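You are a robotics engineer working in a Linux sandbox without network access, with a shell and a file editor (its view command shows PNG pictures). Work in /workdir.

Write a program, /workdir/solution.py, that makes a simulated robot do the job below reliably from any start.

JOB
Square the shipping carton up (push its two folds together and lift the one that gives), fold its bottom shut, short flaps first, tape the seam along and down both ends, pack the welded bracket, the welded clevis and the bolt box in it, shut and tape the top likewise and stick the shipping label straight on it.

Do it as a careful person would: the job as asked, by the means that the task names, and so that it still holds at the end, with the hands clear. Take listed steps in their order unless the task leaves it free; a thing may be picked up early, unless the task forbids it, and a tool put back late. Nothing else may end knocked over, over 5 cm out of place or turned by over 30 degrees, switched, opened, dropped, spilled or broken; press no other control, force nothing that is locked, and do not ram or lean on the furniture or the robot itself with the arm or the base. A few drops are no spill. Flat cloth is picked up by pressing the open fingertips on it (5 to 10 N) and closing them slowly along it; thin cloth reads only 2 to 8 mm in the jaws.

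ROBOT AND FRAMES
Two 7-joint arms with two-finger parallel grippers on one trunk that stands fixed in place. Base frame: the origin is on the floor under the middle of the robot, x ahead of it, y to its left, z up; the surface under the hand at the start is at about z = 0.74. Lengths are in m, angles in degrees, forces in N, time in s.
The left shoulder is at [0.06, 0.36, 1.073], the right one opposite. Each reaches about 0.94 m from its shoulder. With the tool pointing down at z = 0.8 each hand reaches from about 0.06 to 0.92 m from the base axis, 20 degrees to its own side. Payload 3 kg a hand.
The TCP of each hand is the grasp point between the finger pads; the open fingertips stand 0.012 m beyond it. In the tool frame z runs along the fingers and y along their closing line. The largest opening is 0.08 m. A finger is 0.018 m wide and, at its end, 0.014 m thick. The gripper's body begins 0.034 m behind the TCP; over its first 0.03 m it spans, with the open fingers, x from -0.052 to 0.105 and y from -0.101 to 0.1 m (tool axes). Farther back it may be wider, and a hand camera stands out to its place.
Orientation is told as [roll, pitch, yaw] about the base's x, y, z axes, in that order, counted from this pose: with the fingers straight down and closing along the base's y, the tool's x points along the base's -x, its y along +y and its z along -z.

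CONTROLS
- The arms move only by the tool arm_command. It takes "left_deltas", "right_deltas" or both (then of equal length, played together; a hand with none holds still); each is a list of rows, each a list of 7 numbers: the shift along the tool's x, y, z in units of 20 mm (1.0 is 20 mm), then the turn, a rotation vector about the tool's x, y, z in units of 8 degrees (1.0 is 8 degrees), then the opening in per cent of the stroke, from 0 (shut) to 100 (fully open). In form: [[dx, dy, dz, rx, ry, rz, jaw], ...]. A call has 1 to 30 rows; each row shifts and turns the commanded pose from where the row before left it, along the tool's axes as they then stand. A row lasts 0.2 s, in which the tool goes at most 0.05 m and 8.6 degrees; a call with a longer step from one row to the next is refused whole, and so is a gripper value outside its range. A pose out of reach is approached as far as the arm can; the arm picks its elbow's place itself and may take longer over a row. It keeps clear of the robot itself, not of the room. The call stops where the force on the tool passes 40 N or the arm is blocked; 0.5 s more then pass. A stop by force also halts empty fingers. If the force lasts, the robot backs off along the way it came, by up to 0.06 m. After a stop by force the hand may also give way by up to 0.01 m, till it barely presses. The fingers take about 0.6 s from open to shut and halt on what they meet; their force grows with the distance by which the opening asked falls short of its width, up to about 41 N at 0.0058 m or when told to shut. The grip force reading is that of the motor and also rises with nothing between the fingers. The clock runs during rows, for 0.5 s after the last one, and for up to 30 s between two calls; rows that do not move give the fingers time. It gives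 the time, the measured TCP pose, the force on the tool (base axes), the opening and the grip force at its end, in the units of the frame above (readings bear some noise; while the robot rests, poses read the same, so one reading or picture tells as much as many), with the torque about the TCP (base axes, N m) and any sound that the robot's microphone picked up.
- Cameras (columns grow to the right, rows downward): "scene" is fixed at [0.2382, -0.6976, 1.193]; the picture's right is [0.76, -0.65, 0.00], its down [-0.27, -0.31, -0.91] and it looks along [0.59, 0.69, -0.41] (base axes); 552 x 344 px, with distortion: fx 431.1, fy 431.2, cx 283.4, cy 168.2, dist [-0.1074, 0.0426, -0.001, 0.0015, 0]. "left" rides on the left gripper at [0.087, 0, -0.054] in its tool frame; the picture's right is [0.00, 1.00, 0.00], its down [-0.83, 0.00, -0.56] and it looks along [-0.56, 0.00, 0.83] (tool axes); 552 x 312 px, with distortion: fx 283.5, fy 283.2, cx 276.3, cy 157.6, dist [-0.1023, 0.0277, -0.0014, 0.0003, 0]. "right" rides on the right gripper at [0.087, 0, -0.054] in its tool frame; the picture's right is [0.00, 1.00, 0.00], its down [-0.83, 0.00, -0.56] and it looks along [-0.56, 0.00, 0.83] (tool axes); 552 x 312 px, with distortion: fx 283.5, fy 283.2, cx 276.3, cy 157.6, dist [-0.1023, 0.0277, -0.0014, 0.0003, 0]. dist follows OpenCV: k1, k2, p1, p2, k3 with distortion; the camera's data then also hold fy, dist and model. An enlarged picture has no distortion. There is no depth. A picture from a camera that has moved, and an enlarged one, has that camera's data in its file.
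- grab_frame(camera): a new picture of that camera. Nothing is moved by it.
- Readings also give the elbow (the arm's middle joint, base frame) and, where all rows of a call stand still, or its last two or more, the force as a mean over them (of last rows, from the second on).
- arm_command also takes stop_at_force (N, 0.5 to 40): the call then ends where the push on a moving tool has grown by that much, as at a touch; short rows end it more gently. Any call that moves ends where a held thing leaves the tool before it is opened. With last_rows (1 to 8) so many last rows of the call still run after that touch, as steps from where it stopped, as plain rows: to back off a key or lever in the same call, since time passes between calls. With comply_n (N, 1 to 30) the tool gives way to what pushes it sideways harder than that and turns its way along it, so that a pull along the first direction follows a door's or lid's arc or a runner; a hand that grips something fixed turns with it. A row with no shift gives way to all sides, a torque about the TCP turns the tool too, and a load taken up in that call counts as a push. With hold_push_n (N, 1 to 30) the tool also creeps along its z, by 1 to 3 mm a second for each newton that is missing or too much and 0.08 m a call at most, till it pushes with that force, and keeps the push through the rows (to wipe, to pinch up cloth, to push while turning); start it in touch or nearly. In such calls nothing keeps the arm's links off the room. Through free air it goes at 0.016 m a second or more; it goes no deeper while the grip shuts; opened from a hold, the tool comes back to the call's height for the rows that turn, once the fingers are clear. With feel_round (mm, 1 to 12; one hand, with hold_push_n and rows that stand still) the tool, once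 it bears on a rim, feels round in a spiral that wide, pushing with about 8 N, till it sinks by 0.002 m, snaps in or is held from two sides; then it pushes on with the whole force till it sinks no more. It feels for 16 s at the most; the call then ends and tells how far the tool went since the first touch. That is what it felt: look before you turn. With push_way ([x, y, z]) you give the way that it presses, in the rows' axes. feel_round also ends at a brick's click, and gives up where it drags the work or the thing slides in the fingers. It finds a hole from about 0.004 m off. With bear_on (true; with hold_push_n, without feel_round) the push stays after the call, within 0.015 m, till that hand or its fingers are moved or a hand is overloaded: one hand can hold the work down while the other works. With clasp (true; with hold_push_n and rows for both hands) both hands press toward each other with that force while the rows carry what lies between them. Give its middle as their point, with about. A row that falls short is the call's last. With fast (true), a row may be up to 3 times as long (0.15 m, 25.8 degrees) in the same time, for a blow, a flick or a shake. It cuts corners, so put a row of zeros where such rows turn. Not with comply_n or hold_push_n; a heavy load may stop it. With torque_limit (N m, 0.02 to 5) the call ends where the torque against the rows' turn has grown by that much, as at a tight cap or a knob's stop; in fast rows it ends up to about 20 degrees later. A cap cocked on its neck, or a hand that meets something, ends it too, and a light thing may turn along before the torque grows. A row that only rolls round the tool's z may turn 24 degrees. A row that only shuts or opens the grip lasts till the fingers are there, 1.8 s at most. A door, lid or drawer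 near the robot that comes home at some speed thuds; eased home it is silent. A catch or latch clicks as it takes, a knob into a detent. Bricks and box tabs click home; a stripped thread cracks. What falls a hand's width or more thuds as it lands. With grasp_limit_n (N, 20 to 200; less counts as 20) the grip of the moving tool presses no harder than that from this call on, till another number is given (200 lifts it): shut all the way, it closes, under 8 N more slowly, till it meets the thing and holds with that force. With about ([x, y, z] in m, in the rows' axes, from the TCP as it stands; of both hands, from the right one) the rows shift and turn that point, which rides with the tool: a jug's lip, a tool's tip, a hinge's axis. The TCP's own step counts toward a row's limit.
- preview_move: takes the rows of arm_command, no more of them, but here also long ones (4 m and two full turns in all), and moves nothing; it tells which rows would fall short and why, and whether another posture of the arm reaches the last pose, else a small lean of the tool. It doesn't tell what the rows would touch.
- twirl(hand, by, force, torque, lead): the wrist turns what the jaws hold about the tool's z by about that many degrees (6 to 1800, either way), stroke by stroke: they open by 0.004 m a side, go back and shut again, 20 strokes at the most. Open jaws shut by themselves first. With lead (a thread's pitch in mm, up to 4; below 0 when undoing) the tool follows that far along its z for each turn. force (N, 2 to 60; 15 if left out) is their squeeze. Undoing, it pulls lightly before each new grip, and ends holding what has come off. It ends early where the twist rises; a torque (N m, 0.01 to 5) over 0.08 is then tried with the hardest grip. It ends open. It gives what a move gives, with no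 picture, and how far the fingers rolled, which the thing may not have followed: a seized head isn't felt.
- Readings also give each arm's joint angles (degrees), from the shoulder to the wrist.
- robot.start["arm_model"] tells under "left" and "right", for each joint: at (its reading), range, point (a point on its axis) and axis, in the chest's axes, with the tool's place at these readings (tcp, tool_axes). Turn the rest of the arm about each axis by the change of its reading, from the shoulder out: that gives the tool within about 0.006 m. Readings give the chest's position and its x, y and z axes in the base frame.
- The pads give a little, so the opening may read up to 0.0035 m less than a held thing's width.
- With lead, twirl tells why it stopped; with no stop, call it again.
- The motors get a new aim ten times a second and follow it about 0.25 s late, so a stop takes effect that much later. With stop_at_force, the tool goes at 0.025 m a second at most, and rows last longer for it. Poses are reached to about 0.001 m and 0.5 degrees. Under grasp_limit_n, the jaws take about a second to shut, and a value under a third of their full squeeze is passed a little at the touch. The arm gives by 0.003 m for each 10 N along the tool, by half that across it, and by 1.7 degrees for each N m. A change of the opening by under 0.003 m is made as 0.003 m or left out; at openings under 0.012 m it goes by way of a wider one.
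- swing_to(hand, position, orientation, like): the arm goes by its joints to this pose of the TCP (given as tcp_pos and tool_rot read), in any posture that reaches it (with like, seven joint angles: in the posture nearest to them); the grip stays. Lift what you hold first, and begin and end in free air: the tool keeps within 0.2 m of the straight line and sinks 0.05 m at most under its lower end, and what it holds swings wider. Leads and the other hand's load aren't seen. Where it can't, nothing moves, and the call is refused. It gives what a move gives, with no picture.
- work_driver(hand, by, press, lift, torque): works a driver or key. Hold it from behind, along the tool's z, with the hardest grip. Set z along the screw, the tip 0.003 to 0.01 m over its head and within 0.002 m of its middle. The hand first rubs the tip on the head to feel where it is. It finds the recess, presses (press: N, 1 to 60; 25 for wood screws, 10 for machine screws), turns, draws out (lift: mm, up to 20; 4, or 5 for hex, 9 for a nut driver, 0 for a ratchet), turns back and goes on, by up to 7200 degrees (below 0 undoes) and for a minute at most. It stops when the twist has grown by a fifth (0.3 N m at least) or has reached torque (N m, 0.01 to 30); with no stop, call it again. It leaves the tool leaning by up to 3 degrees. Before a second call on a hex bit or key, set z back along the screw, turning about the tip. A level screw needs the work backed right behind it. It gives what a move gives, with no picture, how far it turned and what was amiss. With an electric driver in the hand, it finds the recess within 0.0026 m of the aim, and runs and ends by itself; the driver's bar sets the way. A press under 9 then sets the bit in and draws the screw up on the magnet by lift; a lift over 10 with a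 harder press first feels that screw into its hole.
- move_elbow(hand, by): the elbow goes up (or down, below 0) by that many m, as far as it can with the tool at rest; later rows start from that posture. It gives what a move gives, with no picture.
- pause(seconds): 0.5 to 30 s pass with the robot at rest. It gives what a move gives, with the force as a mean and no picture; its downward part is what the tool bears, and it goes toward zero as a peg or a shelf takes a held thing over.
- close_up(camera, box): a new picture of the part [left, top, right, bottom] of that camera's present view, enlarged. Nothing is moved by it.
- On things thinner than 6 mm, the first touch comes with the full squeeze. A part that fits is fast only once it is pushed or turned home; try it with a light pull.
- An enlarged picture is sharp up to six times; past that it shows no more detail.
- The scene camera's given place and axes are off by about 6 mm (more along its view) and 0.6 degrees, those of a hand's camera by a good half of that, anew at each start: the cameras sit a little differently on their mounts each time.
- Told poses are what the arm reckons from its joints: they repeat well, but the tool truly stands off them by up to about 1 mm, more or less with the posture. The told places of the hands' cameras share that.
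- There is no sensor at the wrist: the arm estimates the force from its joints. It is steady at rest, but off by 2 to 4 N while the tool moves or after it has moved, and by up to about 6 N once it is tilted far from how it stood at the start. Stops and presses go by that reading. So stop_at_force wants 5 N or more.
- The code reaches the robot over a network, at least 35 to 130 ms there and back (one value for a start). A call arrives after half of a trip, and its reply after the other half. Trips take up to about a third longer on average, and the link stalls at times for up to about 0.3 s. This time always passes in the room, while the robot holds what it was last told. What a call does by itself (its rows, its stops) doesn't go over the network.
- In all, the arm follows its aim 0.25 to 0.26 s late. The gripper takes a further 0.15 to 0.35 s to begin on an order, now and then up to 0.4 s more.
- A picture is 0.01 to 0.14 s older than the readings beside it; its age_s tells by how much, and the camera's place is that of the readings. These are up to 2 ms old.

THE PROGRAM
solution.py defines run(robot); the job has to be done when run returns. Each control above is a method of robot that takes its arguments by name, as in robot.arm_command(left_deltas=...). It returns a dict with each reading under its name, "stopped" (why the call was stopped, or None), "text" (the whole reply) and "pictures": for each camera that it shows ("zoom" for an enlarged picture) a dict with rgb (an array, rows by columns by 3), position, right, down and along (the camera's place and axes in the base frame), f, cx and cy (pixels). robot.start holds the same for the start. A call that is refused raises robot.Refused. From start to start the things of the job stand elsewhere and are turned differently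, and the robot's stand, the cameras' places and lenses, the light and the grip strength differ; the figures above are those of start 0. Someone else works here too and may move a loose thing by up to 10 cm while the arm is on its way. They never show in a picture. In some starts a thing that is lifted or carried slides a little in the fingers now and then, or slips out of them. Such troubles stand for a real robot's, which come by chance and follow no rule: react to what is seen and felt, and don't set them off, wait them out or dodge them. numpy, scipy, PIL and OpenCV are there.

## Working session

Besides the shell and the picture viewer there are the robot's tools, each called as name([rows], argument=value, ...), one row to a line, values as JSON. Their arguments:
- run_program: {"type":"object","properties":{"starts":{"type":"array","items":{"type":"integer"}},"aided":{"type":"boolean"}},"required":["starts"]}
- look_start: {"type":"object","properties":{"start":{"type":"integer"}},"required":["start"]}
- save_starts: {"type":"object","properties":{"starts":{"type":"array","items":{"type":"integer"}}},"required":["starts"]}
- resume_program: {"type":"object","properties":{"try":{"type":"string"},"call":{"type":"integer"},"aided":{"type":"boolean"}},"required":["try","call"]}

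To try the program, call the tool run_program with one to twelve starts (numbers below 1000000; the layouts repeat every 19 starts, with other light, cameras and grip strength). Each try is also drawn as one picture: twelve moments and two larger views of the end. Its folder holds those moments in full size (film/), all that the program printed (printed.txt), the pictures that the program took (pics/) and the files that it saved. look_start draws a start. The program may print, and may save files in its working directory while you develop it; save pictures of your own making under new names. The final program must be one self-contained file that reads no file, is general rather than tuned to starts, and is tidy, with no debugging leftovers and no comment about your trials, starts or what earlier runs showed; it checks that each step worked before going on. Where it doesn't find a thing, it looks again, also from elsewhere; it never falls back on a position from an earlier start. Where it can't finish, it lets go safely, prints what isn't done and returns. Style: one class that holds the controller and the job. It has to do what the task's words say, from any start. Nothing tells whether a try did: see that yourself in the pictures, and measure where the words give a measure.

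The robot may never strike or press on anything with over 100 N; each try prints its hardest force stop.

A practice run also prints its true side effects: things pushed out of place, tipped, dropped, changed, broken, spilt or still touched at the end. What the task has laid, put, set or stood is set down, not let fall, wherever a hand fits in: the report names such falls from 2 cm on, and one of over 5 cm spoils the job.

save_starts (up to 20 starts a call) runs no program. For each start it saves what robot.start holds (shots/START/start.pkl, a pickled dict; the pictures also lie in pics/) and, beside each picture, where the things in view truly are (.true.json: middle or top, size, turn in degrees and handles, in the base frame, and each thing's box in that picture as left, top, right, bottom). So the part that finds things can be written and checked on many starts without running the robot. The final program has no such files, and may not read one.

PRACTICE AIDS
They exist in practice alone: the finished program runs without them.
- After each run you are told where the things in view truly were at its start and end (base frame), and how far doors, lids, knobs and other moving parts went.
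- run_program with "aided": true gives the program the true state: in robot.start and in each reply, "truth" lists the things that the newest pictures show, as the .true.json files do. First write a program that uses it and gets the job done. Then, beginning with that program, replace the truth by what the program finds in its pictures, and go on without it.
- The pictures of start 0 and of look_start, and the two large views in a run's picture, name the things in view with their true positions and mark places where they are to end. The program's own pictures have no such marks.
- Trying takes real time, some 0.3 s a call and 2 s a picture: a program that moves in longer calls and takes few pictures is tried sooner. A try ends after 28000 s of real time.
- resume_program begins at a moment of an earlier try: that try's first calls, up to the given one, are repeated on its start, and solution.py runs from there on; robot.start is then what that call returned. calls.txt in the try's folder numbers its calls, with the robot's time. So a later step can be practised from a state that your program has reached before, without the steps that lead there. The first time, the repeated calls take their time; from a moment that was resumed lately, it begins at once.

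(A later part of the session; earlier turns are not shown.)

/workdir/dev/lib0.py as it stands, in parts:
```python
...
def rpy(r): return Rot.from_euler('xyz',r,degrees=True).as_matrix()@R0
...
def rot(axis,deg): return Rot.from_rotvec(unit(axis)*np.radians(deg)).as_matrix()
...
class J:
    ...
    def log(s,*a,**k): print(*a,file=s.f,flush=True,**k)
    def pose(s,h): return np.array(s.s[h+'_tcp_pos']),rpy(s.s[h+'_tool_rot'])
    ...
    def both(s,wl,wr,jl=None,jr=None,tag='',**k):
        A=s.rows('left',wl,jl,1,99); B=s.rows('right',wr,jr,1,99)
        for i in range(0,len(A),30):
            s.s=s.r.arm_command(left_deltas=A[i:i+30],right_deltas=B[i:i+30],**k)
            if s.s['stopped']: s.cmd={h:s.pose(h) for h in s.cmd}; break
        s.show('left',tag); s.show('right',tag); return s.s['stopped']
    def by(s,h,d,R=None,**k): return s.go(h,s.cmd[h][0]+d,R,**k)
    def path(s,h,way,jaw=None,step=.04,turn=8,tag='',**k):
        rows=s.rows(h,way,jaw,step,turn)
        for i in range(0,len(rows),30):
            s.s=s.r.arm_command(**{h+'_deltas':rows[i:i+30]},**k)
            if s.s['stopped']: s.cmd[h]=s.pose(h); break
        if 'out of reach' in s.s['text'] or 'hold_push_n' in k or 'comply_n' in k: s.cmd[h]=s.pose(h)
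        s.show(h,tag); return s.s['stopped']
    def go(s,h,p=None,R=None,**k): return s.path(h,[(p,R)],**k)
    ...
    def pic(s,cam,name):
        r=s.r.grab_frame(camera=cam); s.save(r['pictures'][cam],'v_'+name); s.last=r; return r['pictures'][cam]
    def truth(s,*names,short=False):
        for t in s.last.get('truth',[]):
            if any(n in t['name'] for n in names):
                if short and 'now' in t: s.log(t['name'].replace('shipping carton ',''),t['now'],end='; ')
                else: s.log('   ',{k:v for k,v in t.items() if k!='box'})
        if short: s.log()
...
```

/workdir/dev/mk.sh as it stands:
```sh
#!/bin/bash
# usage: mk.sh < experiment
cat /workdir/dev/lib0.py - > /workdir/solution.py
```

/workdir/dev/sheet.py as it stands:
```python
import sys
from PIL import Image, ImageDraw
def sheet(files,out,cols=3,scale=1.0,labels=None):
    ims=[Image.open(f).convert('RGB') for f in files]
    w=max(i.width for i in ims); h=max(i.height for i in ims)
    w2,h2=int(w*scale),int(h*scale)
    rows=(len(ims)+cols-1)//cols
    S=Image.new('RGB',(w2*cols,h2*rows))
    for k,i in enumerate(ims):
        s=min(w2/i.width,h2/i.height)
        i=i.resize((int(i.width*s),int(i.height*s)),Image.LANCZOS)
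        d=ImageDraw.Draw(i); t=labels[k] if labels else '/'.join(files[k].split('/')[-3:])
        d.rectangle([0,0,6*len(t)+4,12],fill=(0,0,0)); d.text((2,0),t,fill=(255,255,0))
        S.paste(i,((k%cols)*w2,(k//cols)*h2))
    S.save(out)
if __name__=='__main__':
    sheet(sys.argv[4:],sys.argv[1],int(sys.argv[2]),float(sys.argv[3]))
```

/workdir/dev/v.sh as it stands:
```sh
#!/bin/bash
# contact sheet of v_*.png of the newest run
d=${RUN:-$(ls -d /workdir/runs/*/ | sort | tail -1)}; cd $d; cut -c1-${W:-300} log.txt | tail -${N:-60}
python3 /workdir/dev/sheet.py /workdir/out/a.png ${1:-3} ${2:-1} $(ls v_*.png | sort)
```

run_program(starts=[0], aided=true)

```text
start 0: the program ran to its end; ended at 27 s after 24 calls; force stops 0; side effects: dp carton is still touched; dp carton back is still touched; picture: runs/014_start0/film.png
truly, at the start (base frame, m): shipping carton middle [0.73, -0.075, 0.742], turned -90.0 degrees; welded bracket middle [0.712, 0.127, 0.759], turned -101.0 degrees; shipping carton inside top [0.685, -0.075, 0.818], turned -90.0 degrees; welded clevis middle [0.706, 0.284, 0.759], turned 32.0 degrees; bolt box middle [0.587, 0.106, 0.756], turned 147.0 degrees; shipping label middle [0.82, 0.14, 0.815], turned -90.0 degrees; shipping carton back bottom flap middle [0.641, -0.225, 0.751], turned to 0.0 degrees (shut 90.0, open 0.0); shipping carton right bottom flap middle [0.645, -0.26, 0.744], turned to -0.0 degrees (shut 90.0, open 0.0); shipping carton back wall middle [0.73, -0.225, 0.751], turned to 178.0 degrees (shut 90.0, open 0.0); shipping carton right wall middle [0.73, -0.26, 0.744], turned to 2.0 degrees (shut 90.0, open 0.0); shipping carton front bottom flap middle [0.641, -0.075, 0.742], turned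 to 0.0 degrees (shut 90.0, open 0.0); shipping carton left bottom flap middle [0.645, -0.04, 0.748], turned to 0.0 degrees (shut 90.0, open 0.0); shipping carton back top flap middle [0.819, -0.225, 0.751], turned to 0.0 degrees (shut 90.0, open 0.0); shipping carton right top flap middle [0.815, -0.26, 0.744], turned to -0.0 degrees (shut 90.0, open 0.0); label feeder middle [0.846, 0.14, 0.777], turned -90.0 degrees; shipping carton left wall middle [0.73, -0.04, 0.748], turned to 2.0 degrees (shut 90.0, open 0.0)
truly, at the end (base frame, m): shipping carton middle [0.657, -0.06, 0.823], turned -90.0 degrees; welded bracket middle [0.712, 0.127, 0.759], turned -101.0 degrees; welded clevis middle [0.706, 0.284, 0.759], turned 32.0 degrees; bolt box middle [0.587, 0.106, 0.756], turned 147.0 degrees; shipping label middle [0.82, 0.14, 0.815], turned -90.0 degrees; shipping carton left wall middle [0.657, -0.062, 0.911], turned to 49.9 degrees (shut 90.0, open 0.0); shipping carton right wall middle [0.656, -0.211, 0.745], turned to 49.9 degrees (shut 90.0, open 0.0); shipping carton back wall middle [0.656, -0.213, 0.832], turned to 130.1 degrees (shut 90.0, open 0.0); shipping carton left top flap middle [0.742, -0.062, 0.911], turned to 0.0 degrees (shut 90.0, open 0.0); shipping carton right bottom flap middle [0.571, -0.21, 0.745], turned to 0.1 degrees (shut 90.0, open 0.0); shipping carton left bottom flap middle [0.572, -0.062, 0.911], turned to 0.0 degrees (shut 90.0, open 0.0); shipping carton right top flap middle [0.741, -0.211, 0.745], turned to 0.0 degrees (shut 90.0, open 0.0); shipping carton back bottom flap middle [0.568, -0.212, 0.832], turned to 0.2 degrees (shut 90.0, open 0.0); shipping carton back top flap middle [0.745, -0.213, 0.832], turned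 to 0.0 degrees (shut 90.0, open 0.0); shipping carton front top flap middle [0.746, -0.06, 0.823], turned to 0.1 degrees (shut 90.0, open 0.0); shipping carton front bottom flap middle [0.568, -0.06, 0.823], turned to 0.1 degrees (shut 90.0, open 0.0)
truly, parts that move: shipping carton back bottom flap turns from 90 (shut) to 0 (open) degrees: 0 at the start, 0 to 0.2 on the way, 0.2 at the end; shipping carton right bottom flap turns from 90 (shut) to 0 (open) degrees: -0 at the start, -0 to 0.1 on the way, 0.1 at the end; shipping carton back wall turns from 90 (shut) to 0 (open) degrees: 178 at the start, 130.1 to 178 on the way, 130.1 at the end; shipping carton right wall turns from 90 (shut) to 0 (open) degrees: 2 at the start, 2 to 49.9 on the way, 49.9 at the end; shipping carton front bottom flap turns from 90 (shut) to 0 (open) degrees: 0 at the start, 0 to 0.1 on the way, 0.1 at the end; shipping carton left bottom flap turns from 90 (shut) to 0 (open) degrees: 0 at the start, 0 to 0 on the way, 0 at the end; shipping carton back top flap turns from 90 (shut) to 0 (open) degrees: 0 at the start, 0 to 0 on the way, 0 at the end; shipping carton right top flap turns from 90 (shut) to 0 (open) degrees: -0 at the start, -0 to -0 on the way, 0 at the end
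```

```bash
cd /workdir; W=190 dev/v.sh 3 0.8
```

```text
 t=3.0 l p=600.0 250.5 998.6 e=0.0 0.5 -1.4 r=-0 0 -90 er=0.2 0.1 -0.1 F=0.6 0.8 -0.5 T=-0.04 0.11 0.23 w=48.0 g=0.1 q=2 5 10 123 -1 52 -78
 t=6.0 r p=729.9 -149.9 799.9 e=-0.1 0.1 -0.1 r=0 0 90 er=-0.2 0.2 0.2 F=-0.2 -0.9 0.1 T=0.29 0.05 -0.01 w=80.0 g=0.0 q=5 49 15 88 -16 46 -64
 t=6.9 r p=729.6 -150.5 767.7 e=-0.4 -0.5 -0.3 r=0 0 90 er=-0.1 0.2 -0.0 F=-0.6 0.0 0.0 T=0.17 0.07 0.08 w=80.0 g=0.2 q=5 52 14 87 -17 43 -63
press t=8.0 r p=730.3 -150.0 764.7 e=0.0 0.0 0.0 r=0 0 90 er=0.0 0.0 0.0 F=-0.9 -0.3 0.1 T=0.20 0.04 0.08 w=80.0 g=0.1 q=6 53 14 87 -17 43 -63 stopped in row 1 (right hand): the force on the
press t=8.8 r p=730.6 -149.9 764.6 e=0.3 0.1 2.9 r=0 0 90 er=-0.0 -0.1 0.0 F=-2.6 -1.0 5.4 T=0.19 0.09 0.09 w=79.7 g=0.0 q=6 53 14 86 -17 43 -63
drag t=10.2 r p=691.1 -150.2 764.6 e=0.8 -0.2 2.9 r=0 0 90 er=0.1 -0.1 0.0 F=2.3 0.5 4.8 T=0.32 0.28 0.11 w=79.7 g=0.0 q=5 47 14 98 -18 37 -61
drag t=11.7 r p=646.0 -150.5 764.6 e=0.7 -0.5 2.9 r=0 0 90 er=0.1 -0.1 0.0 F=1.2 0.6 6.3 T=0.27 0.15 0.09 w=79.7 g=0.1 q=5 42 14 108 -18 32 -58
 t=13.2 r p=644.6 -150.7 811.4 e=-0.7 -0.7 -0.3 r=0 0 90 er=0.1 -0.1 0.0 F=-0.9 0.0 -0.6 T=0.04 -0.04 0.02 w=47.7 g=0.1 q=4 36 16 110 -16 36 -60
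    {'name': 'shipping carton', 'centre': [0.654, -0.075, 0.742], 'size': [0.22, 0.101, 0.004], 'yaw': -90.0, 'tilt': 0, 'foot_top_z': [0.74, 0.743]}
    {'name': 'shipping carton inside', 'top': [0.61, -0.075, 0.818], 'size': [0.208, 0.138], 'yaw': -90.0}
back wall 178.0; back bottom flap 0.2; left wall 2.0; right wall 2.0; front bottom flap 0.1; back top flap 0.0; front top flap 0.1; left bottom flap 0.0; right bottom flap -0.0; left top fla
[{'name': 'shipping carton', 'centre': [0.654, -0.075, 0.742], 'size': [0.22, 0.101, 0.004], 'yaw': -90.0, 'tilt': 0, 'foot_top_z': [0.74, 0.743]}]
 t=15.6 l p=654.3 48.7 798.4 e=0.3 0.7 -1.6 r=-0 0 -90 er=0.3 0.2 0.2 F=-2.0 1.5 -0.4 T=-0.13 -0.14 -0.04 w=48.0 g=0.1 q=18 44 10 97 -11 41 -55
 t=17.4 r p=653.1 -350.8 799.7 e=-0.9 -0.3 -0.3 r=0 -0 90 er=0.2 -0.1 0.1 F=0.8 0.8 0.1 T=-0.02 0.24 0.09 w=47.7 g=0.1 q=-14 34 15 117 -15 32 -79
 t=18.5 l p=655.1 49.2 751.7 e=1.1 1.2 -1.3 r=-0 0 -90 er=0.2 0.1 0.1 F=0.4 2.0 0.6 T=-0.30 0.12 0.18 w=48.0 g=0.0 q=19 49 10 95 -12 37 -55
 t=18.5 r p=652.7 -350.7 752.3 e=-1.3 -0.2 -0.7 r=0 0 90 er=0.1 -0.0 0.1 F=-0.9 -0.1 0.5 T=0.25 0.00 0.04 w=47.7 g=0.0 q=-13 40 12 115 -18 27 -77
(2, 0.006) t=19.6 l p=656.1 42.6 751.9 e=2.1 6.6 -1.1 r=-0 0 -90 er=0.5 0.1 0.0 F=-1.6 14.2 1.4 T=-0.26 0.04 -0.37 w=48.0 g=0.1 q=20 50 10 94 -13 38 -54
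(2, 0.006) t=19.6 r p=653.8 -344.2 752.4 e=-0.2 -5.8 -0.6 r=0 0 90 er=-0.3 0.0 -0.2 F=-0.1 -12.6 1.4 T=0.38 0.11 0.08 w=47.7 g=0.1 q=-12 40 12 114 -18 28 -76
left wall 2.0; right wall 2.0; back wall 178.0; 
(4, 0.009) t=20.9 l p=656.6 42.9 756.6 e=2.6 10.1 -4.1 r=-0 1 -90 er=0.9 0.2 -0.1 F=-0.2 19.9 -0.7 T=-0.26 0.00 -0.49 w=48.0 g=0.5 q=20 49 10 94 -13 39 -54
(4, 0.009) t=20.9 r p=653.5 -344.1 752.1 e=-0.5 -9.0 -0.9 r=0 0 90 er=-0.4 0.1 -0.2 F=-2.2 -18.4 2.4 T=0.36 -0.16 0.13 w=47.7 g=0.1 q=-12 40 12 114 -18 28 -76
left wall 2.0; right wall 2.0; back wall 178.0; 
(5, 0.015) t=22.1 l p=657.4 42.7 759.3 e=3.4 16.0 -5.2 r=-0 1 -90 er=1.2 0.2 -0.1 F=-0.2 29.8 -0.7 T=-0.01 0.06 -0.57 w=48.0 g=0.1 q=20 49 9 94 -13 39 -54
(5, 0.015) t=22.1 r p=654.2 -344.0 752.6 e=0.2 -15.1 -0.4 r=0 0 90 er=-0.5 0.1 -0.3 F=-1.2 -28.3 1.1 T=0.19 -0.17 0.27 w=47.7 g=0.0 q=-11 40 12 114 -18 28 -76
left wall 3.9; right wall 3.9; back wall 176.1; 
(7, 0.017) t=23.4 l p=658.0 42.7 767.3 e=4.0 18.2 -4.8 r=-0 2 -90 er=1.5 0.3 -0.2 F=-0.5 34.2 0.4 T=-0.05 -0.09 -0.74 w=48.0 g=0.1 q=20 48 10 94 -13 40 -54
(7, 0.017) t=23.4 r p=653.8 -343.9 752.5 e=-0.2 -17.5 -0.5 r=0 0 90 er=-0.5 0.0 -0.5 F=-1.1 -32.8 0.8 T=0.22 -0.17 0.24 w=47.7 g=0.0 q=-11 40 12 114 -18 28 -76
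left wall 5.9; right wall 5.9; back wall 174.1; 
(20, 0.003) t=25.0 l p=656.1 40.3 818.8 e=2.1 5.3 -1.8 r=-0 1 -90 er=0.6 0.2 0.0 F=-1.0 12.3 2.1 T=-0.10 -0.04 -0.34 w=48.0 g=0.5 q=18 42 11 96 -12 43 -55
(20, 0.003) t=25.0 r p=653.8 -338.1 752.2 e=-0.2 -5.9 -0.8 r=0 0 90 er=-0.2 0.1 -0.3 F=0.2 -12.6 -0.9 T=0.33 -0.01 0.05 w=47.7 g=0.1 q=-11 40 12 114 -18 28 -76
left wall 19.6; right wall 19.6; back wall 160.4; 
(50, 0.001) t=27.1 l p=657.3 23.6 915.0 e=3.3 6.2 1.1 r=-0 0 -90 er=0.5 0.1 0.1 F=-0.5 13.9 7.2 T=-0.28 0.10 -0.20 w=48.0 g=0.0 q=18 34 13 94 -10 53 -55
(50, 0.001) t=27.1 r p=654.4 -296.8 752.1 e=0.4 -8.3 -0.9 r=0 -0 90 er=0.4 -0.0 -0.4 F=-0.1 -15.2 -0.3 T=0.58 -0.02 0.26 w=47.7 g=0.0 q=-8 40 13 114 -17 28 -72
left wall 49.8; back wall 130.2; 
```

View /workdir/out/a.png

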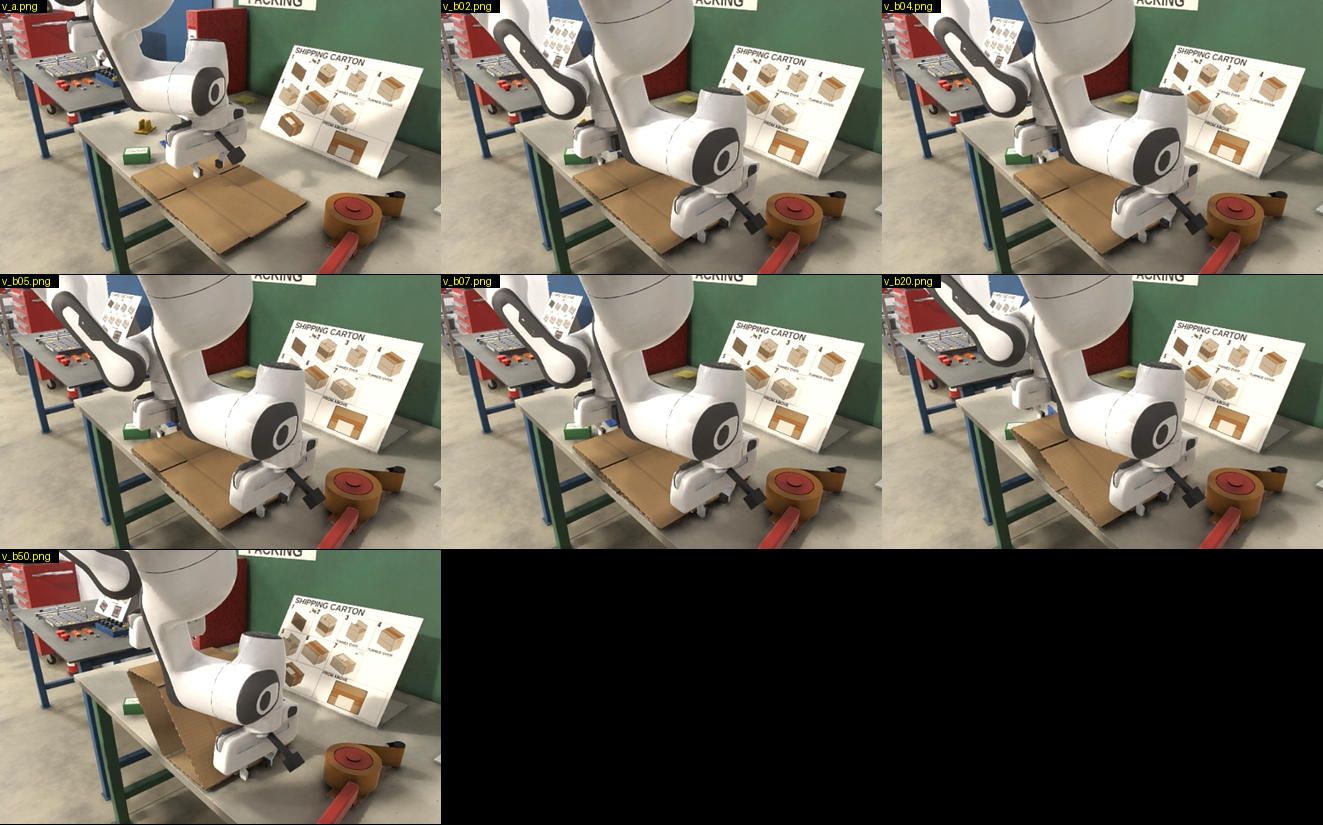

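```bash
cd /workdir; cat >> dev/lib0.py <<'E'
    def T(s,name): return next((t for t in s.last.get('truth',[]) if t['name']==('shipping carton '+name).strip()),None)
    def arc(s,f,n,**k):
        w=[f(i/n) for i in range(1,n+1)]; return s.both([a for a,b in w],[b for a,b in w],**k)
    def move2(s,a,b,step=.04,**k):
        A,B=s.cmd['left'],s.cmd['right']
        rv=lambda R1,R2: Rot.from_matrix(R2@R1.T).as_rotvec()
        ra,rb=rv(A[1],a[1]),rv(B[1],b[1])
        n=int(np.ceil(max(np.linalg.norm(a[0]-A[0])/step,np.linalg.norm(b[0]-B[0])/step,np.linalg.norm(ra)/.14,np.linalg.norm(rb)/.14,1e-3)))
        return s.arc(lambda t:((A[0]+(a[0]-A[0])*t,Rot.from_rotvec(ra*t).as_matrix()@A[1]),(B[0]+(b[0]-B[0])*t,Rot.from_rotvec(rb*t).as_matrix()@B[1])),n,**k)
def clasp(c,gap,ang,beta=42):
    b=np.radians(beta); out=[]
    for sg in(1,-1):
        n=np.array([0,sg,0.]); up=np.array([0,0,1.]); z=-n*np.cos(b)-up*np.sin(b); x=n*np.sin(b)-up*np.cos(b); Q=rot([0,1,0],ang)
        out.append((np.array(c)+n*(gap+.015)+Q@up*.001,Q@np.column_stack([x,np.cross(z,x),z])))
    return out
E
tail -3 runs/014_start0/calls.txt | cut -c1-100
dev/mk.sh <<'E'
def run(robot):
    j=J(robot); RL=rpy([0,0,-90]); RR=rpy([0,0,90]); x=0.656; yB=-0.133
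    j.by('right',[0,-.004,0]); j.by('right',[0,-.03,0.0]); j.by('right',[0,-.01,.12])
    j.pic('scene','a'); j.truth('wall',short=True); j.log(j.T('right wall'))
    def at(th):
        t=np.radians(th); r=np.interp(th,[50,90,140],[.22,.212,.2]); tl=np.interp(th,[60,140],[0,30])
        return ([x,yB+r*np.cos(t)+np.interp(th,[50,90,140],[.015,.012,.014]),.743+r*np.sin(t)+np.interp(th,[50,90,140],[.003,.008,.014])],rot([1,0,0],-tl)@RL)
    for a,b in((55,71),(75,91),(95,116),(120,141)):
        j.path('left',[at(t) for t in range(a,b,5)],tag=str(b))
        j.pic('scene','b%03d'%b); j.truth('wall',short=True); j.log(j.T('right wall'))
    j.path('left',[at(t) for t in range(135,80,-5)],tag='back')
    j.by('left',[0,.04,.02])
    j.pic('scene','c'); j.truth('wall',short=True); j.log(j.T('right wall'),j.T(''))
    robot.pause(seconds=10)
    j.pic('scene','c2'); j.truth('wall',short=True)
E
```

```text
22 25.1 s grab_frame
23 27.1 s arm_command
24 27.1 s grab_frame
```

resume_program(try="runs/014_start0", call=24, aided=true)

```text
start 0: the program ran to its end; ended at 53 s after 17 calls; force stops 0; side effects: none; picture: runs/015_start0/film.png
truly, at the start (base frame, m): shipping carton middle [0.73, -0.075, 0.742], turned -90.0 degrees; welded bracket middle [0.712, 0.127, 0.759], turned -101.0 degrees; shipping carton inside top [0.685, -0.075, 0.818], turned -90.0 degrees; welded clevis middle [0.706, 0.284, 0.759], turned 32.0 degrees; bolt box middle [0.587, 0.106, 0.756], turned 147.0 degrees; shipping label middle [0.82, 0.14, 0.815], turned -90.0 degrees; shipping carton back bottom flap middle [0.641, -0.225, 0.751], turned to 0.0 degrees (shut 90.0, open 0.0); shipping carton right bottom flap middle [0.645, -0.26, 0.744], turned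 to -0.0 degrees (shut 90.0, open 0.0); shipping carton back wall middle [0.73, -0.225, 0.751], turned to 178.0 degrees (shut 90.0, open 0.0); shipping carton right wall middle [0.73, -0.26, 0.744], turned to 2.0 degrees (shut 90.0, open 0.0); shipping carton front bottom flap middle [0.641, -0.075, 0.742], turned to 0.0 degrees (shut 90.0, open 0.0); shipping carton left bottom flap middle [0.645, -0.04, 0.748], turned to 0.0 degrees (shut 90.0, open 0.0); shipping carton back top flap middle [0.819, -0.225, 0.751], turned to 0.0 degrees (shut 90.0, open 0.0); shipping carton right top flap middle [0.815, -0.26, 0.744], turned to -0.0 degrees (shut 90.0, open 0.0); label feeder middle [0.846, 0.14, 0.777], turned -90.0 degrees; shipping carton left wall middle [0.73, -0.04, 0.748], turned to 2.0 degrees (shut 90.0, open 0.0)
truly, at the end (base frame, m): shipping carton middle [0.657, -0.049, 0.742], turned -90.0 degrees; welded bracket middle [0.712, 0.127, 0.759], turned -101.0 degrees; shipping carton inside top [0.613, -0.049, 0.819], turned -90.0 degrees; welded clevis middle [0.706, 0.284, 0.759], turned 32.0 degrees; bolt box middle [0.587, 0.106, 0.756], turned 147.0 degrees; shipping label middle [0.82, 0.14, 0.815], turned -90.0 degrees; shipping carton right wall middle [0.656, -0.232, 0.762], turned to 15.3 degrees (shut 90.0, open 0.0); shipping carton back wall middle [0.656, -0.194, 0.785], turned to 164.7 degrees (shut 90.0, open 0.0); shipping carton right bottom flap middle [0.571, -0.231, 0.762], turned to 0.5 degrees (shut 90.0, open 0.0); shipping carton right top flap middle [0.741, -0.233, 0.762], turned to 0.2 degrees (shut 90.0, open 0.0); shipping carton back bottom flap middle [0.567, -0.193, 0.785], turned to 0.2 degrees (shut 90.0, open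 0.0); shipping carton back top flap middle [0.745, -0.195, 0.785], turned to 0.0 degrees (shut 90.0, open 0.0); red tape gun middle [0.744, -0.456, 0.769], turned 10.0 degrees; shipping carton left wall middle [0.658, -0.011, 0.765], turned to 15.3 degrees (shut 90.0, open 0.0); shipping carton left bottom flap middle [0.573, -0.01, 0.765], turned to 0.2 degrees (shut 90.0, open 0.0); shipping carton left top flap middle [0.743, -0.012, 0.765], turned to 0.2 degrees (shut 90.0, open 0.0)
truly, parts that move: shipping carton back bottom flap turns from 90 (shut) to 0 (open) degrees: 0 at the start, 0 to 0.2 on the way, 0.2 at the end; shipping carton right bottom flap turns from 90 (shut) to 0 (open) degrees: -0 at the start, -0 to 0.5 on the way, 0.5 at the end; shipping carton back wall turns from 90 (shut) to 0 (open) degrees: 178 at the start, 129.9 to 178 on the way, 164.7 at the end; shipping carton right wall turns from 90 (shut) to 0 (open) degrees: 2 at the start, 2 to 49.8 on the way, 15.3 at the end; shipping carton front bottom flap turns from 90 (shut) to 0 (open) degrees: 0 at the start, -0.1 to 0.1 on the way, -0 at the end; shipping carton left bottom flap turns from 90 (shut) to 0 (open) degrees: 0 at the start, 0 to 0.2 on the way, 0.2 at the end; shipping carton back top flap turns from 90 (shut) to 0 (open) degrees: 0 at the start, 0 to 0 on the way, 0 at the end; shipping carton right top flap turns from 90 (shut) to 0 (open) degrees: -0 at the start, -0 to 0.2 on the way, 0.2 at the end
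```

```bash
cd /workdir; W=150 dev/v.sh 4 0.6
```

```text
 t=27.9 r p=654.2 -297.4 752.9 e=-0.3 3.2 0.6 r=0 -0 90 er=0.1 -0.0 0.0 F=0.0 -9.0 -0.4 T=0.56 -0.08 0.16 w=47.7 g=0.1 q=-8 40 13 114 -17 28 -72
 t=28.7 r p=653.5 -321.8 752.6 e=-1.0 8.8 0.3 r=0 -0 90 er=-0.3 0.0 0.4 F=-0.9 1.0 0.5 T=0.09 0.13 -0.01 w=47.7 g=0.1 q=-10 40 13 114 -18 28 -74 heard
 t=30.0 r p=653.4 -332.4 872.8 e=-1.1 8.2 0.5 r=0 0 90 er=-0.4 0.0 0.3 F=-0.1 -0.3 -0.1 T=0.26 0.10 0.04 w=47.7 g=0.0 q=-15 25 18 118 -12 39 -79
right wall 15.3; left wall 15.3; back wall 164.7; 
{'name': 'shipping carton right wall', 'centre': [0.656, -0.232, 0.762], 'moves': 'turns', 'axis': [-1.0, 0.01, 0.0], 'pivot': [0.656, -0.159, 0.744],
71 t=31.8 l p=653.3 -51.1 949.7 e=-2.7 -5.5 -1.8 r=0 -4 -90 er=-0.1 -0.0 0.2 F=-0.2 1.6 0.4 T=-0.16 0.06 0.01 w=48.0 g=0.1 q=22 37 16 84 -7 57 -52
right wall 15.3; back wall 164.7; left wall 15.3; 
{'name': 'shipping carton right wall', 'centre': [0.656, -0.232, 0.762], 'moves': 'turns', 'axis': [-1.0, 0.01, 0.0], 'pivot': [0.656, -0.159, 0.744],
91 t=33.5 l p=654.2 -125.4 960.9 e=-1.8 -4.4 -2.1 r=0 -11 -90 er=-0.0 -0.2 0.2 F=-1.9 2.7 0.9 T=-0.22 -0.18 -0.12 w=48.0 g=0.0 q=25 44 18 74 -5 56 -50
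right wall 15.3; back wall 164.7; left wall 15.3; 
{'name': 'shipping carton right wall', 'centre': [0.656, -0.232, 0.762], 'moves': 'turns', 'axis': [-1.0, 0.01, 0.0], 'pivot': [0.656, -0.159, 0.744],
116 t=35.3 l p=653.2 -212.3 939.0 e=-2.8 -5.2 -1.7 r=0 -21 -90 er=-0.2 -0.0 -0.0 F=-2.8 1.2 0.9 T=-0.25 -0.11 -0.04 w=48.0 g=0.1 q=29 56 21 59 -2 53 -
right wall 15.3; back wall 164.7; left wall 15.3; 
{'name': 'shipping carton right wall', 'centre': [0.656, -0.232, 0.762], 'moves': 'turns', 'axis': [-1.0, 0.01, 0.0], 'pivot': [0.656, -0.159, 0.744],
141 t=37.9 l p=656.9 -276.9 890.8 e=0.9 -4.7 5.2 r=0 -32 -91 er=-1.5 -0.4 -0.4 F=-7.8 10.5 10.9 T=-0.83 -0.22 -0.03 w=48.0 g=0.1 q=26 80 51 37 -29 52 
back wall 164.7; right wall 15.3; left wall 15.3; 
{'name': 'shipping carton right wall', 'centre': [0.656, -0.232, 0.762], 'moves': 'turns', 'axis': [-1.0, 0.01, 0.0], 'pivot': [0.656, -0.159, 0.744],
back t=41.0 l p=653.9 -106.9 961.3 e=-2.1 -4.8 -1.3 r=0 -10 -90 er=-0.5 -0.2 0.1 F=-0.2 1.7 0.7 T=-0.27 -0.01 -0.10 w=48.0 g=0.0 q=3 52 50 76 -34 62 -
 t=42.1 l p=653.3 -66.8 980.4 e=-2.7 -4.7 -2.2 r=0 -10 -90 er=-0.5 -0.1 0.0 F=-1.2 2.2 1.0 T=-0.30 -0.18 0.08 w=48.0 g=0.1 q=-5 48 54 83 -34 62 -38
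right wall 15.3; back wall 164.7; left wall 15.3; 
{'name': 'shipping carton right wall', 'centre': [0.656, -0.232, 0.762], 'moves': 'turns', 'axis': [-1.0, 0.01, 0.0], 'pivot': [0.656, -0.159, 0.744],
right wall 15.3; back wall 164.7; left wall 15.3; 
```

View /workdir/out/a.png

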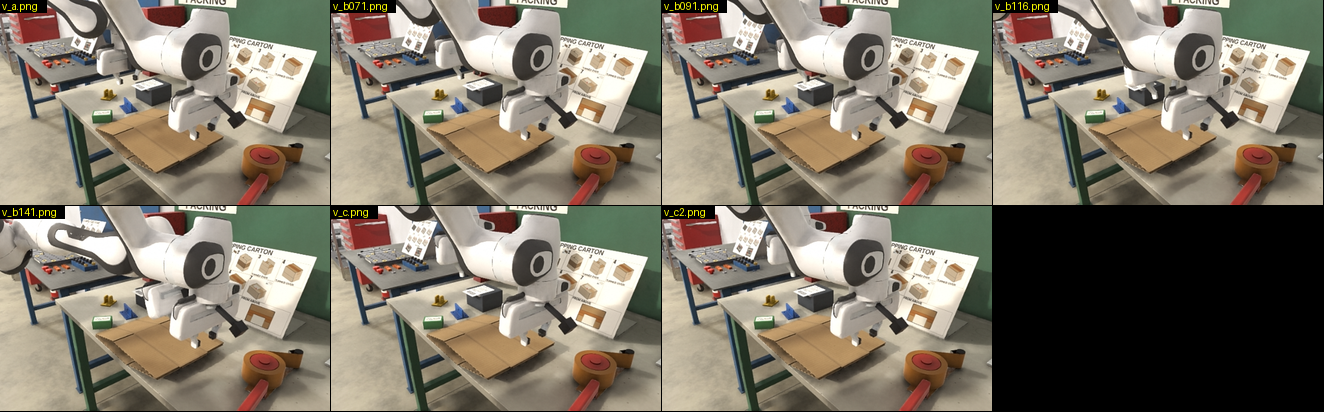

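```bash
cd /workdir; dev/mk.sh <<'E'
def run(robot):
    j=J(robot); RL=rpy([0,0,-90]); RR=rpy([0,0,90]); x=0.654
    j.cmd['right']=(np.array([x,-.3385+.003,.753]),RR); j.cmd['left']=(np.array([x,.035,.8206]),RL)
    yl=.042; yr=-.3445
    def at(th):
        t=np.radians(th); d=0.22*(1-np.cos(t)); r=np.interp(th,[20,50,90],[.22,.218,.21])
        yL=yl-0.3*d+np.interp(th,[20,40,90],[-.002,.001,0])
        return ([x,yL,0.7453+r*np.sin(t)],RL),([x,yr+0.7*d+np.interp(th,[20,40],[.002,0])-max(0,.043-.055/np.tan(t)),0.753],RR)
    for seq in(range(25,51,5),range(55,71,5),range(75,96,5)):
        w=[at(a) for a in seq]
        j.both([a for a,b in w],[b for a,b in w],tag=str(seq[-1]))
        j.pic('scene','a%03d'%seq[-1]); j.truth('wall',short=True); j.log(j.T('right wall'))
    j.by('right',[0,-.02,0.0]); j.by('right',[0,-.03,.06]); j.go('right',[.55,-.55,1.0])
    j.pic('scene','a099'); j.truth('wall',short=True); j.log(j.T('right wall'))
    p0=j.cmd['left'][0]; yB=p0[1]-.21*np.cos(np.radians(95))-.012
    def at(th):
        t=np.radians(th); r=np.interp(th,[95,140],[.21,.2]); tl=np.interp(th,[95,140],[0,30])
        return ([x,yB+r*np.cos(t)+.012,.7453+r*np.sin(t)+np.interp(th,[95,140],[0,.008])],rot([1,0,0],-tl)@RL)
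    for a,b in((100,116),(120,141)):
        j.path('left',[at(t) for t in range(a,b,5)],tag=str(b))
        j.pic('scene','b%03d'%b); j.truth('wall',short=True); j.log(j.T('right wall'))
    j.path('left',[at(t) for t in range(135,80,-5)],tag='back')
    j.by('left',[0,.04,.02])
    j.pic('scene','c'); j.truth('wall',short=True); j.log(j.T('right wall'),j.T(''))
    robot.pause(seconds=10)
    j.pic('scene','c2'); j.truth('wall',short=True)
E
sed -i 's/        return next((t for t in s.last/XX/' dev/lib0.py; grep -n "grab_frame\|25.0" runs/014_start0/calls.txt | tail -4
```

```text
20:20 23.4 s grab_frame
21:21 25.0 s arm_command
22:22 25.1 s grab_frame
24:24 27.1 s grab_frame
```

resume_program(try="runs/014_start0", call=22, aided=true)

```text
start 0: the program ran to its end; ended at 54 s after 19 calls; force stops 3, the hardest at 44 N; side effects: none; picture: runs/016_start0/film.png
truly, at the start (base frame, m): shipping carton middle [0.73, -0.075, 0.742], turned -90.0 degrees; welded bracket middle [0.712, 0.127, 0.759], turned -101.0 degrees; shipping carton inside top [0.685, -0.075, 0.818], turned -90.0 degrees; welded clevis middle [0.706, 0.284, 0.759], turned 32.0 degrees; bolt box middle [0.587, 0.106, 0.756], turned 147.0 degrees; shipping label middle [0.82, 0.14, 0.815], turned -90.0 degrees; shipping carton back bottom flap middle [0.641, -0.225, 0.751], turned to 0.0 degrees (shut 90.0, open 0.0); shipping carton right bottom flap middle [0.645, -0.26, 0.744], turned to -0.0 degrees (shut 90.0, open 0.0); shipping carton back wall middle [0.73, -0.225, 0.751], turned to 178.0 degrees (shut 90.0, open 0.0); shipping carton right wall middle [0.73, -0.26, 0.744], turned to 2.0 degrees (shut 90.0, open 0.0); shipping carton front bottom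 flap middle [0.641, -0.075, 0.742], turned to 0.0 degrees (shut 90.0, open 0.0); shipping carton left bottom flap middle [0.645, -0.04, 0.748], turned to 0.0 degrees (shut 90.0, open 0.0); shipping carton back top flap middle [0.819, -0.225, 0.751], turned to 0.0 degrees (shut 90.0, open 0.0); shipping carton right top flap middle [0.815, -0.26, 0.744], turned to -0.0 degrees (shut 90.0, open 0.0); label feeder middle [0.846, 0.14, 0.777], turned -90.0 degrees; shipping carton left wall middle [0.73, -0.04, 0.748], turned to 2.0 degrees (shut 90.0, open 0.0)
truly, at the end (base frame, m): shipping carton middle [0.66, -0.044, 0.742], turned -90.0 degrees; welded bracket middle [0.712, 0.127, 0.759], turned -101.0 degrees; shipping carton inside top [0.615, -0.045, 0.819], turned -90.0 degrees; welded clevis middle [0.706, 0.284, 0.759], turned 32.0 degrees; bolt box middle [0.587, 0.106, 0.756], turned 147.0 degrees; shipping label middle [0.82, 0.14, 0.815], turned -90.0 degrees; shipping carton left wall middle [0.659, 0.0, 0.78], turned to 27.8 degrees (shut 90.0, open 0.0); shipping carton left bottom flap middle [0.574, -0.001, 0.78], turned to 1.5 degrees (shut 90.0, open 0.0); shipping carton left top flap middle [0.744, 0.001, 0.78], turned to 0.2 degrees (shut 90.0, open 0.0); shipping carton front bottom flap middle [0.571, -0.045, 0.742], turned to -0.0 degrees (shut 90.0, open 0.0); shipping carton front top flap middle [0.749, -0.043, 0.742], turned to -0.0 degrees (shut 90.0, open 0.0); label feeder middle [0.846, 0.14, 0.777], turned -90.0 degrees; shipping carton back wall middle [0.661, -0.177, 0.816], turned to 152.2 degrees (shut 90.0, open 0.0); shipping carton back bottom flap middle [0.572, -0.178, 0.815], turned to 1.2 degrees (shut 90.0, open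 0.0); shipping carton back top flap middle [0.75, -0.176, 0.816], turned to -0.0 degrees (shut 90.0, open 0.0); red tape gun middle [0.744, -0.456, 0.769], turned 10.0 degrees
truly, parts that move: shipping carton back bottom flap turns from 90 (shut) to 0 (open) degrees: 0 at the start, 0 to 1.4 on the way, 1.2 at the end; shipping carton right bottom flap turns from 90 (shut) to 0 (open) degrees: -0 at the start, -0 to 0.6 on the way, 0.3 at the end; shipping carton back wall turns from 90 (shut) to 0 (open) degrees: 178 at the start, 102 to 178 on the way, 152.2 at the end; shipping carton right wall turns from 90 (shut) to 0 (open) degrees: 2 at the start, 2 to 50.6 on the way, 27.8 at the end; shipping carton front bottom flap turns from 90 (shut) to 0 (open) degrees: 0 at the start, 0 to 0.1 on the way, -0 at the end; shipping carton left bottom flap turns from 90 (shut) to 0 (open) degrees: 0 at the start, 0 to 1.5 on the way, 1.5 at the end; shipping carton back top flap turns from 90 (shut) to 0 (open) degrees: 0 at the start, 0 to 0 on the way, -0 at the end; shipping carton right top flap turns from 90 (shut) to 0 (open) degrees: -0 at the start, -0 to 0.8 on the way, 0.8 at the end
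```

```bash
cd /workdir; W=130 dev/v.sh 4 0.6
```

```text
50 t=26.9 l p=657.1 32.7 892.4 e=0.0 0.0 0.0 r=-0 0 -90 er=0.0 0.0 0.0 F=-1.6 4.7 1.2 T=-0.28 -0.04 -0.10 w=48.0 g=0.1 q=18 36 13 
50 t=26.9 r p=653.9 -310.1 752.2 e=0.0 0.0 0.0 r=0 0 90 er=0.0 0.0 0.0 F=0.0 -3.4 -2.0 T=0.12 0.09 0.21 w=47.7 g=0.1 q=-8 40 12 11
left wall 40.2; right wall 40.2; back wall 139.8; 
{'name': 'shipping carton right wall', 'centre': [0.655, -0.224, 0.745], 'moves': 'turns', 'axis': [-1.0, 0.0, 0.02], 'pivot': [0.
70 t=28.2 l p=656.3 18.4 928.4 e=0.0 0.0 0.0 r=0 0 -90 er=0.0 0.0 0.0 F=-1.5 2.6 0.0 T=-0.29 -0.05 -0.02 w=48.0 g=0.2 q=18 34 14 9
70 t=28.2 r p=655.9 -289.4 754.8 e=0.0 0.0 0.0 r=-0 -0 90 er=0.0 0.0 0.0 F=0.0 -3.9 2.2 T=0.16 0.18 0.22 w=47.7 g=0.0 q=-7 40 13 1
left wall 50.6; back wall 129.4; 
None
95 t=30.0 l p=659.2 -10.8 969.6 e=0.0 0.0 0.0 r=0 1 -90 er=0.0 0.0 0.0 F=-2.0 5.1 3.7 T=-0.18 0.05 -0.14 w=48.0 g=0.6 q=21 34 14 8
95 t=30.0 r p=659.4 -252.7 762.2 e=0.0 0.0 0.0 r=-1 -5 89 er=0.0 0.0 0.0 F=0.9 -6.8 1.9 T=0.63 0.18 0.04 w=47.7 g=0.1 q=-9 41 17 1
left wall 77.4; back wall 102.6; 
None
 t=31.1 r p=658.3 -271.8 762.4 e=-1.1 0.9 0.2 r=-1 -4 89 er=-1.5 0.1 -0.1 F=-1.0 -0.7 1.0 T=0.16 0.06 0.06 w=47.7 g=0.1 q=-9 40 16
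 t=32.8 r p=659.4 -300.7 823.2 e=0.0 2.0 1.0 r=-1 -3 89 er=-1.6 0.1 -0.1 F=-0.9 0.9 0.7 T=-0.05 0.04 0.00 w=47.7 g=0.0 q=-14 32 19
 t=35.9 r p=550.5 -542.0 1008.6 e=0.5 8.0 8.6 r=-1 -3 89 er=-1.6 0.1 -0.1 F=-0.1 0.2 -0.4 T=0.15 0.10 0.19 w=47.7 g=0.1 q=-38 0 17
left wall 27.8; back wall 152.2; right wall 27.8; 
{'name': 'shipping carton right wall', 'centre': [0.661, -0.222, 0.777], 'moves': 'turns', 'axis': [-1.0, -0.01, 0.0], 'pivot': [0
116 t=37.5 l p=654.8 -80.9 934.1 e=0.8 -1.5 -1.1 r=0 -13 -90 er=0.1 -0.1 0.5 F=-1.9 1.1 1.7 T=-0.15 0.09 0.01 w=48.0 g=0.1 q=19 40
back wall 152.2; left wall 27.8; right wall 27.8; 
{'name': 'shipping carton right wall', 'centre': [0.661, -0.222, 0.777], 'moves': 'turns', 'axis': [-1.0, -0.01, 0.0], 'pivot': [0
141 t=39.5 l p=655.9 -146.8 881.0 e=1.9 -1.1 -0.9 r=0 -30 -89 er=-0.2 -0.0 0.7 F=-2.9 0.7 0.4 T=-0.07 -0.23 0.18 w=48.0 g=0.0 q=16
back wall 152.2; right wall 27.8; left wall 27.8; 
{'name': 'shipping carton right wall', 'centre': [0.661, -0.222, 0.777], 'moves': 'turns', 'axis': [-1.0, -0.01, 0.0], 'pivot': [0
back t=42.5 l p=654.0 24.3 953.3 e=0.0 -1.5 -1.2 r=-0 -0 -90 er=-0.3 0.1 0.5 F=-1.4 1.8 0.1 T=-0.30 -0.09 -0.07 w=48.0 g=0.1 q=17 
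 t=43.5 l p=653.9 64.8 972.5 e=-0.1 -1.0 -2.0 r=-0 -0 -90 er=-0.3 0.1 0.5 F=-1.1 1.7 -1.0 T=-0.25 -0.22 -0.10 w=48.0 g=0.1 q=14 26
left wall 27.8; back wall 152.2; 
None {'name': 'shipping carton', 'centre': [0.66, -0.044, 0.742], 'size': [0.22, 0.101, 0.004], 'yaw': -90.0, 'tilt': 0, 'foot_top
left wall 27.8; back wall 152.2; 
```

View /workdir/out/a.png

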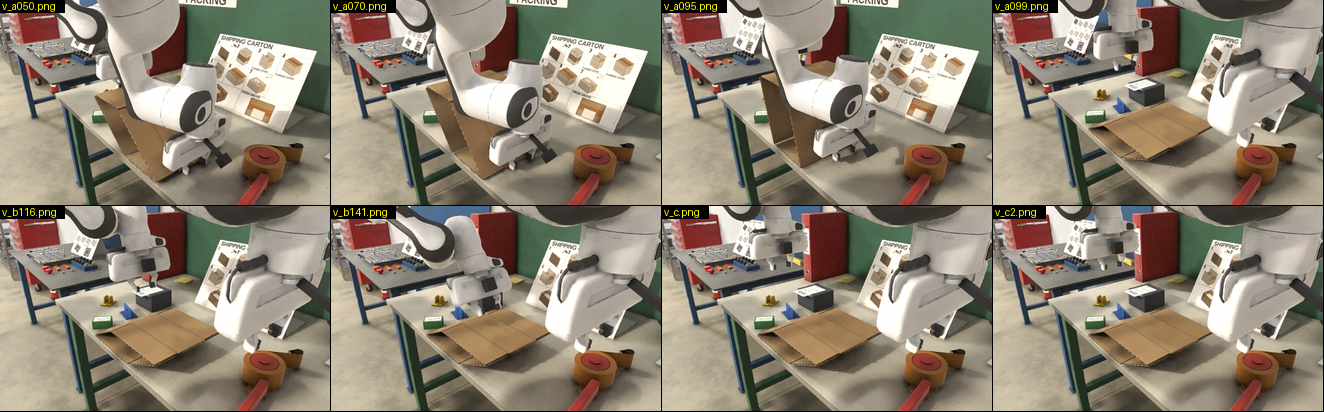

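```bash
cd /workdir; grep -a "stopped" runs/016_start0/log.txt | cut -c100-400 | head; cat runs/016_start0/calls.txt | sed -n 20,30p | cut -c1-200; python3 dev/sheet.py out/a.png 2 1.3 runs/016_start0/v_a070.png runs/016_start0/v_a095.png
```

```text
 -0.10 w=48.0 g=0.1 q=18 36 13 95 -10 51 -56 stops so far: 1, the hardest at 40 N stopped in row 6 (right hand): the force on the tool passed its limit at 40 N (the readings are from after the stop); the commanded pose is now the me
0.21 w=47.7 g=0.1 q=-8 40 12 114 -18 28 -72 stops so far: 1, the hardest at 40 N stopped in row 6 (right hand): the force on the tool passed its limit at 40 N (the readings are from after the stop); the commanded pose is now the me
-0.02 w=48.0 g=0.2 q=18 34 14 93 -9 55 -55 stops so far: 2, the hardest at 40 N stopped in row 3 (right hand): the force on the tool passed its limit at 40 N (the readings are from after the stop); the commanded pose is now the me
 0.22 w=47.7 g=0.0 q=-7 40 13 113 -18 28 -72 stops so far: 2, the hardest at 40 N stopped in row 3 (right hand): the force on the tool passed its limit at 40 N (the readings are from after the stop); the commanded pose is now the me
-0.14 w=48.0 g=0.6 q=21 34 14 86 -10 62 -53 the right forearm leant on something, up to 20 N stops so far: 3, the hardest at 44 N stopped in row 5 (right hand): the force on the tool passed its limit at 44 N (the readings are from after the stop); the commanded pose is now the me
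 0.04 w=47.7 g=0.1 q=-9 41 17 113 -14 27 -72 the right forearm leant on something, up to 20 N stops so far: 3, the hardest at 44 N stopped in row 5 (right hand): the force on the tool passed its limit at 44 N (the readings are from after the stop); the commanded pose is now the me
20 23.4 s grab_frame
21 25.0 s arm_command
22 25.1 s grab_frame
23 26.9 s arm_command
24 26.9 s grab_frame
25 28.2 s arm_command
26 28.2 s grab_frame
27 30.0 s arm_command
28 30.1 s grab_frame
29 31.1 s arm_command
30 32.8 s arm_command
```

View /workdir/out/a.png

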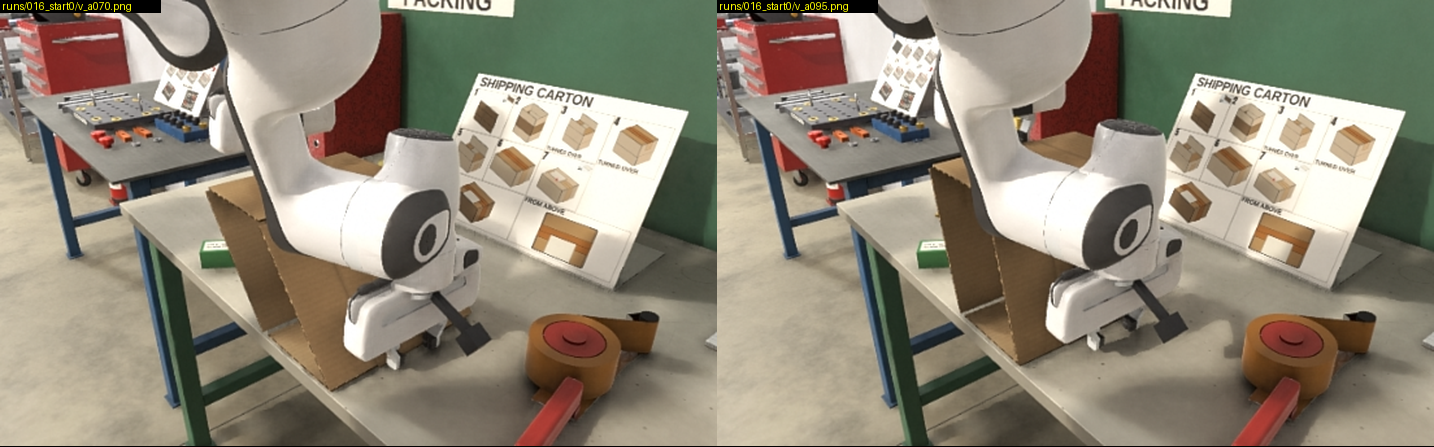

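```bash
cd /workdir
sed -i 's/^def clasp/    def ang(s,*n):\n        s.last=s.r.grab_frame(camera="scene"); s.truth(*n,short=True)\ndef clasp/' dev/lib0.py
dev/mk.sh <<'E'
def run(robot):
    j=J(robot); RL=rpy([0,0,-90]); RR=rpy([0,0,90]); x=0.654
    show=j.show; j.show=lambda *a:None
    j.go('left',[0.6,0.25,1.0],RL,jaw=60)
    j.go('right',[0.73,-0.15,0.80],RR,jaw=100)
    j.go('right',[0.73,-0.15,0.768]); j.go('right',[0.73,-0.15,0.761]); j.by('right',[-.085,0,0],step=.01); j.by('right',[0,0,0.05],jaw=60)
    j.pic('scene','a'); c=j.T('')['centre']; x=c[0]; j.log(c)
    yl=c[1]+0.117; yr=c[1]-0.2695
    j.move2((np.array([x,yl+.006,.8]),RL),(np.array([x,yr-.006,.8]),RR)); j.move2((np.array([x,yl+.006,.753]),RL),(np.array([x,yr-.006,.753]),RR),step=.02)
    def at(th,sq):
        t=np.radians(th); d=0.15*(1-np.cos(t)); box=max(0,.043-.055/np.tan(t)); r=np.interp(th,[50,100],[.15,.14])
        return (np.array([x,yl-sq-0.5*d+box,.753]),RL),(np.array([x,yr+sq+0.5*d,0.753+r*(np.sin(t)-np.sin(np.radians(2)))]),RR)
    sq=0; th0=2
    j.move2(*at(2,0))
    for th,ft in[(2,15),(4,24),(6,28),(8,26),(11,20),(15,14),(20,10),(26,8),(32,7),(38,6),(44,6),(50,6),(56,5),(62,5),(68,5),(74,5),(80,5),(86,5),(92,5),(98,5),(104,5)]:
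        F=(j.s['left_force'][1]-j.s['right_force'][1])/2
        s1=sq+np.clip((ft-F)/2000,-.006,.008)*(th<55)-(.000125*(th-th0) if th<55 else 0)
        j.arc(lambda t:at(th0+(th-th0)*t,sq+(s1-sq)*t),3); sq,th0=s1,th
        L,R=j.pose('left')[0],j.pose('right')[0]
        j.log(th,'sq %.1f'%(sq*1e3),'FL',j.s['left_force'][1:],'FR',j.s['right_force'][1:],'gap %.1f z %.1f'%((L[1]-R[1])*1e3,R[2]*1e3),j.s['stopped'],end=' ')
        if th in(6,20,50,68,86,104): j.pic('scene','b%03d'%th); j.truth('left wall','right wall',short=True); j.log(j.T('')and j.T('')['centre'],j.T('')and j.T('')['tilt'])
        else: j.log()
    j.show=show
    j.by('right',[0,0,.03],step=.005); j.by('left',[0,.03,.05]); j.by('left',[0,.05,.15])
    j.pic('scene','c'); j.truth('wall',short=True); j.log(j.T(''))
E
```

```text
(no output)
```

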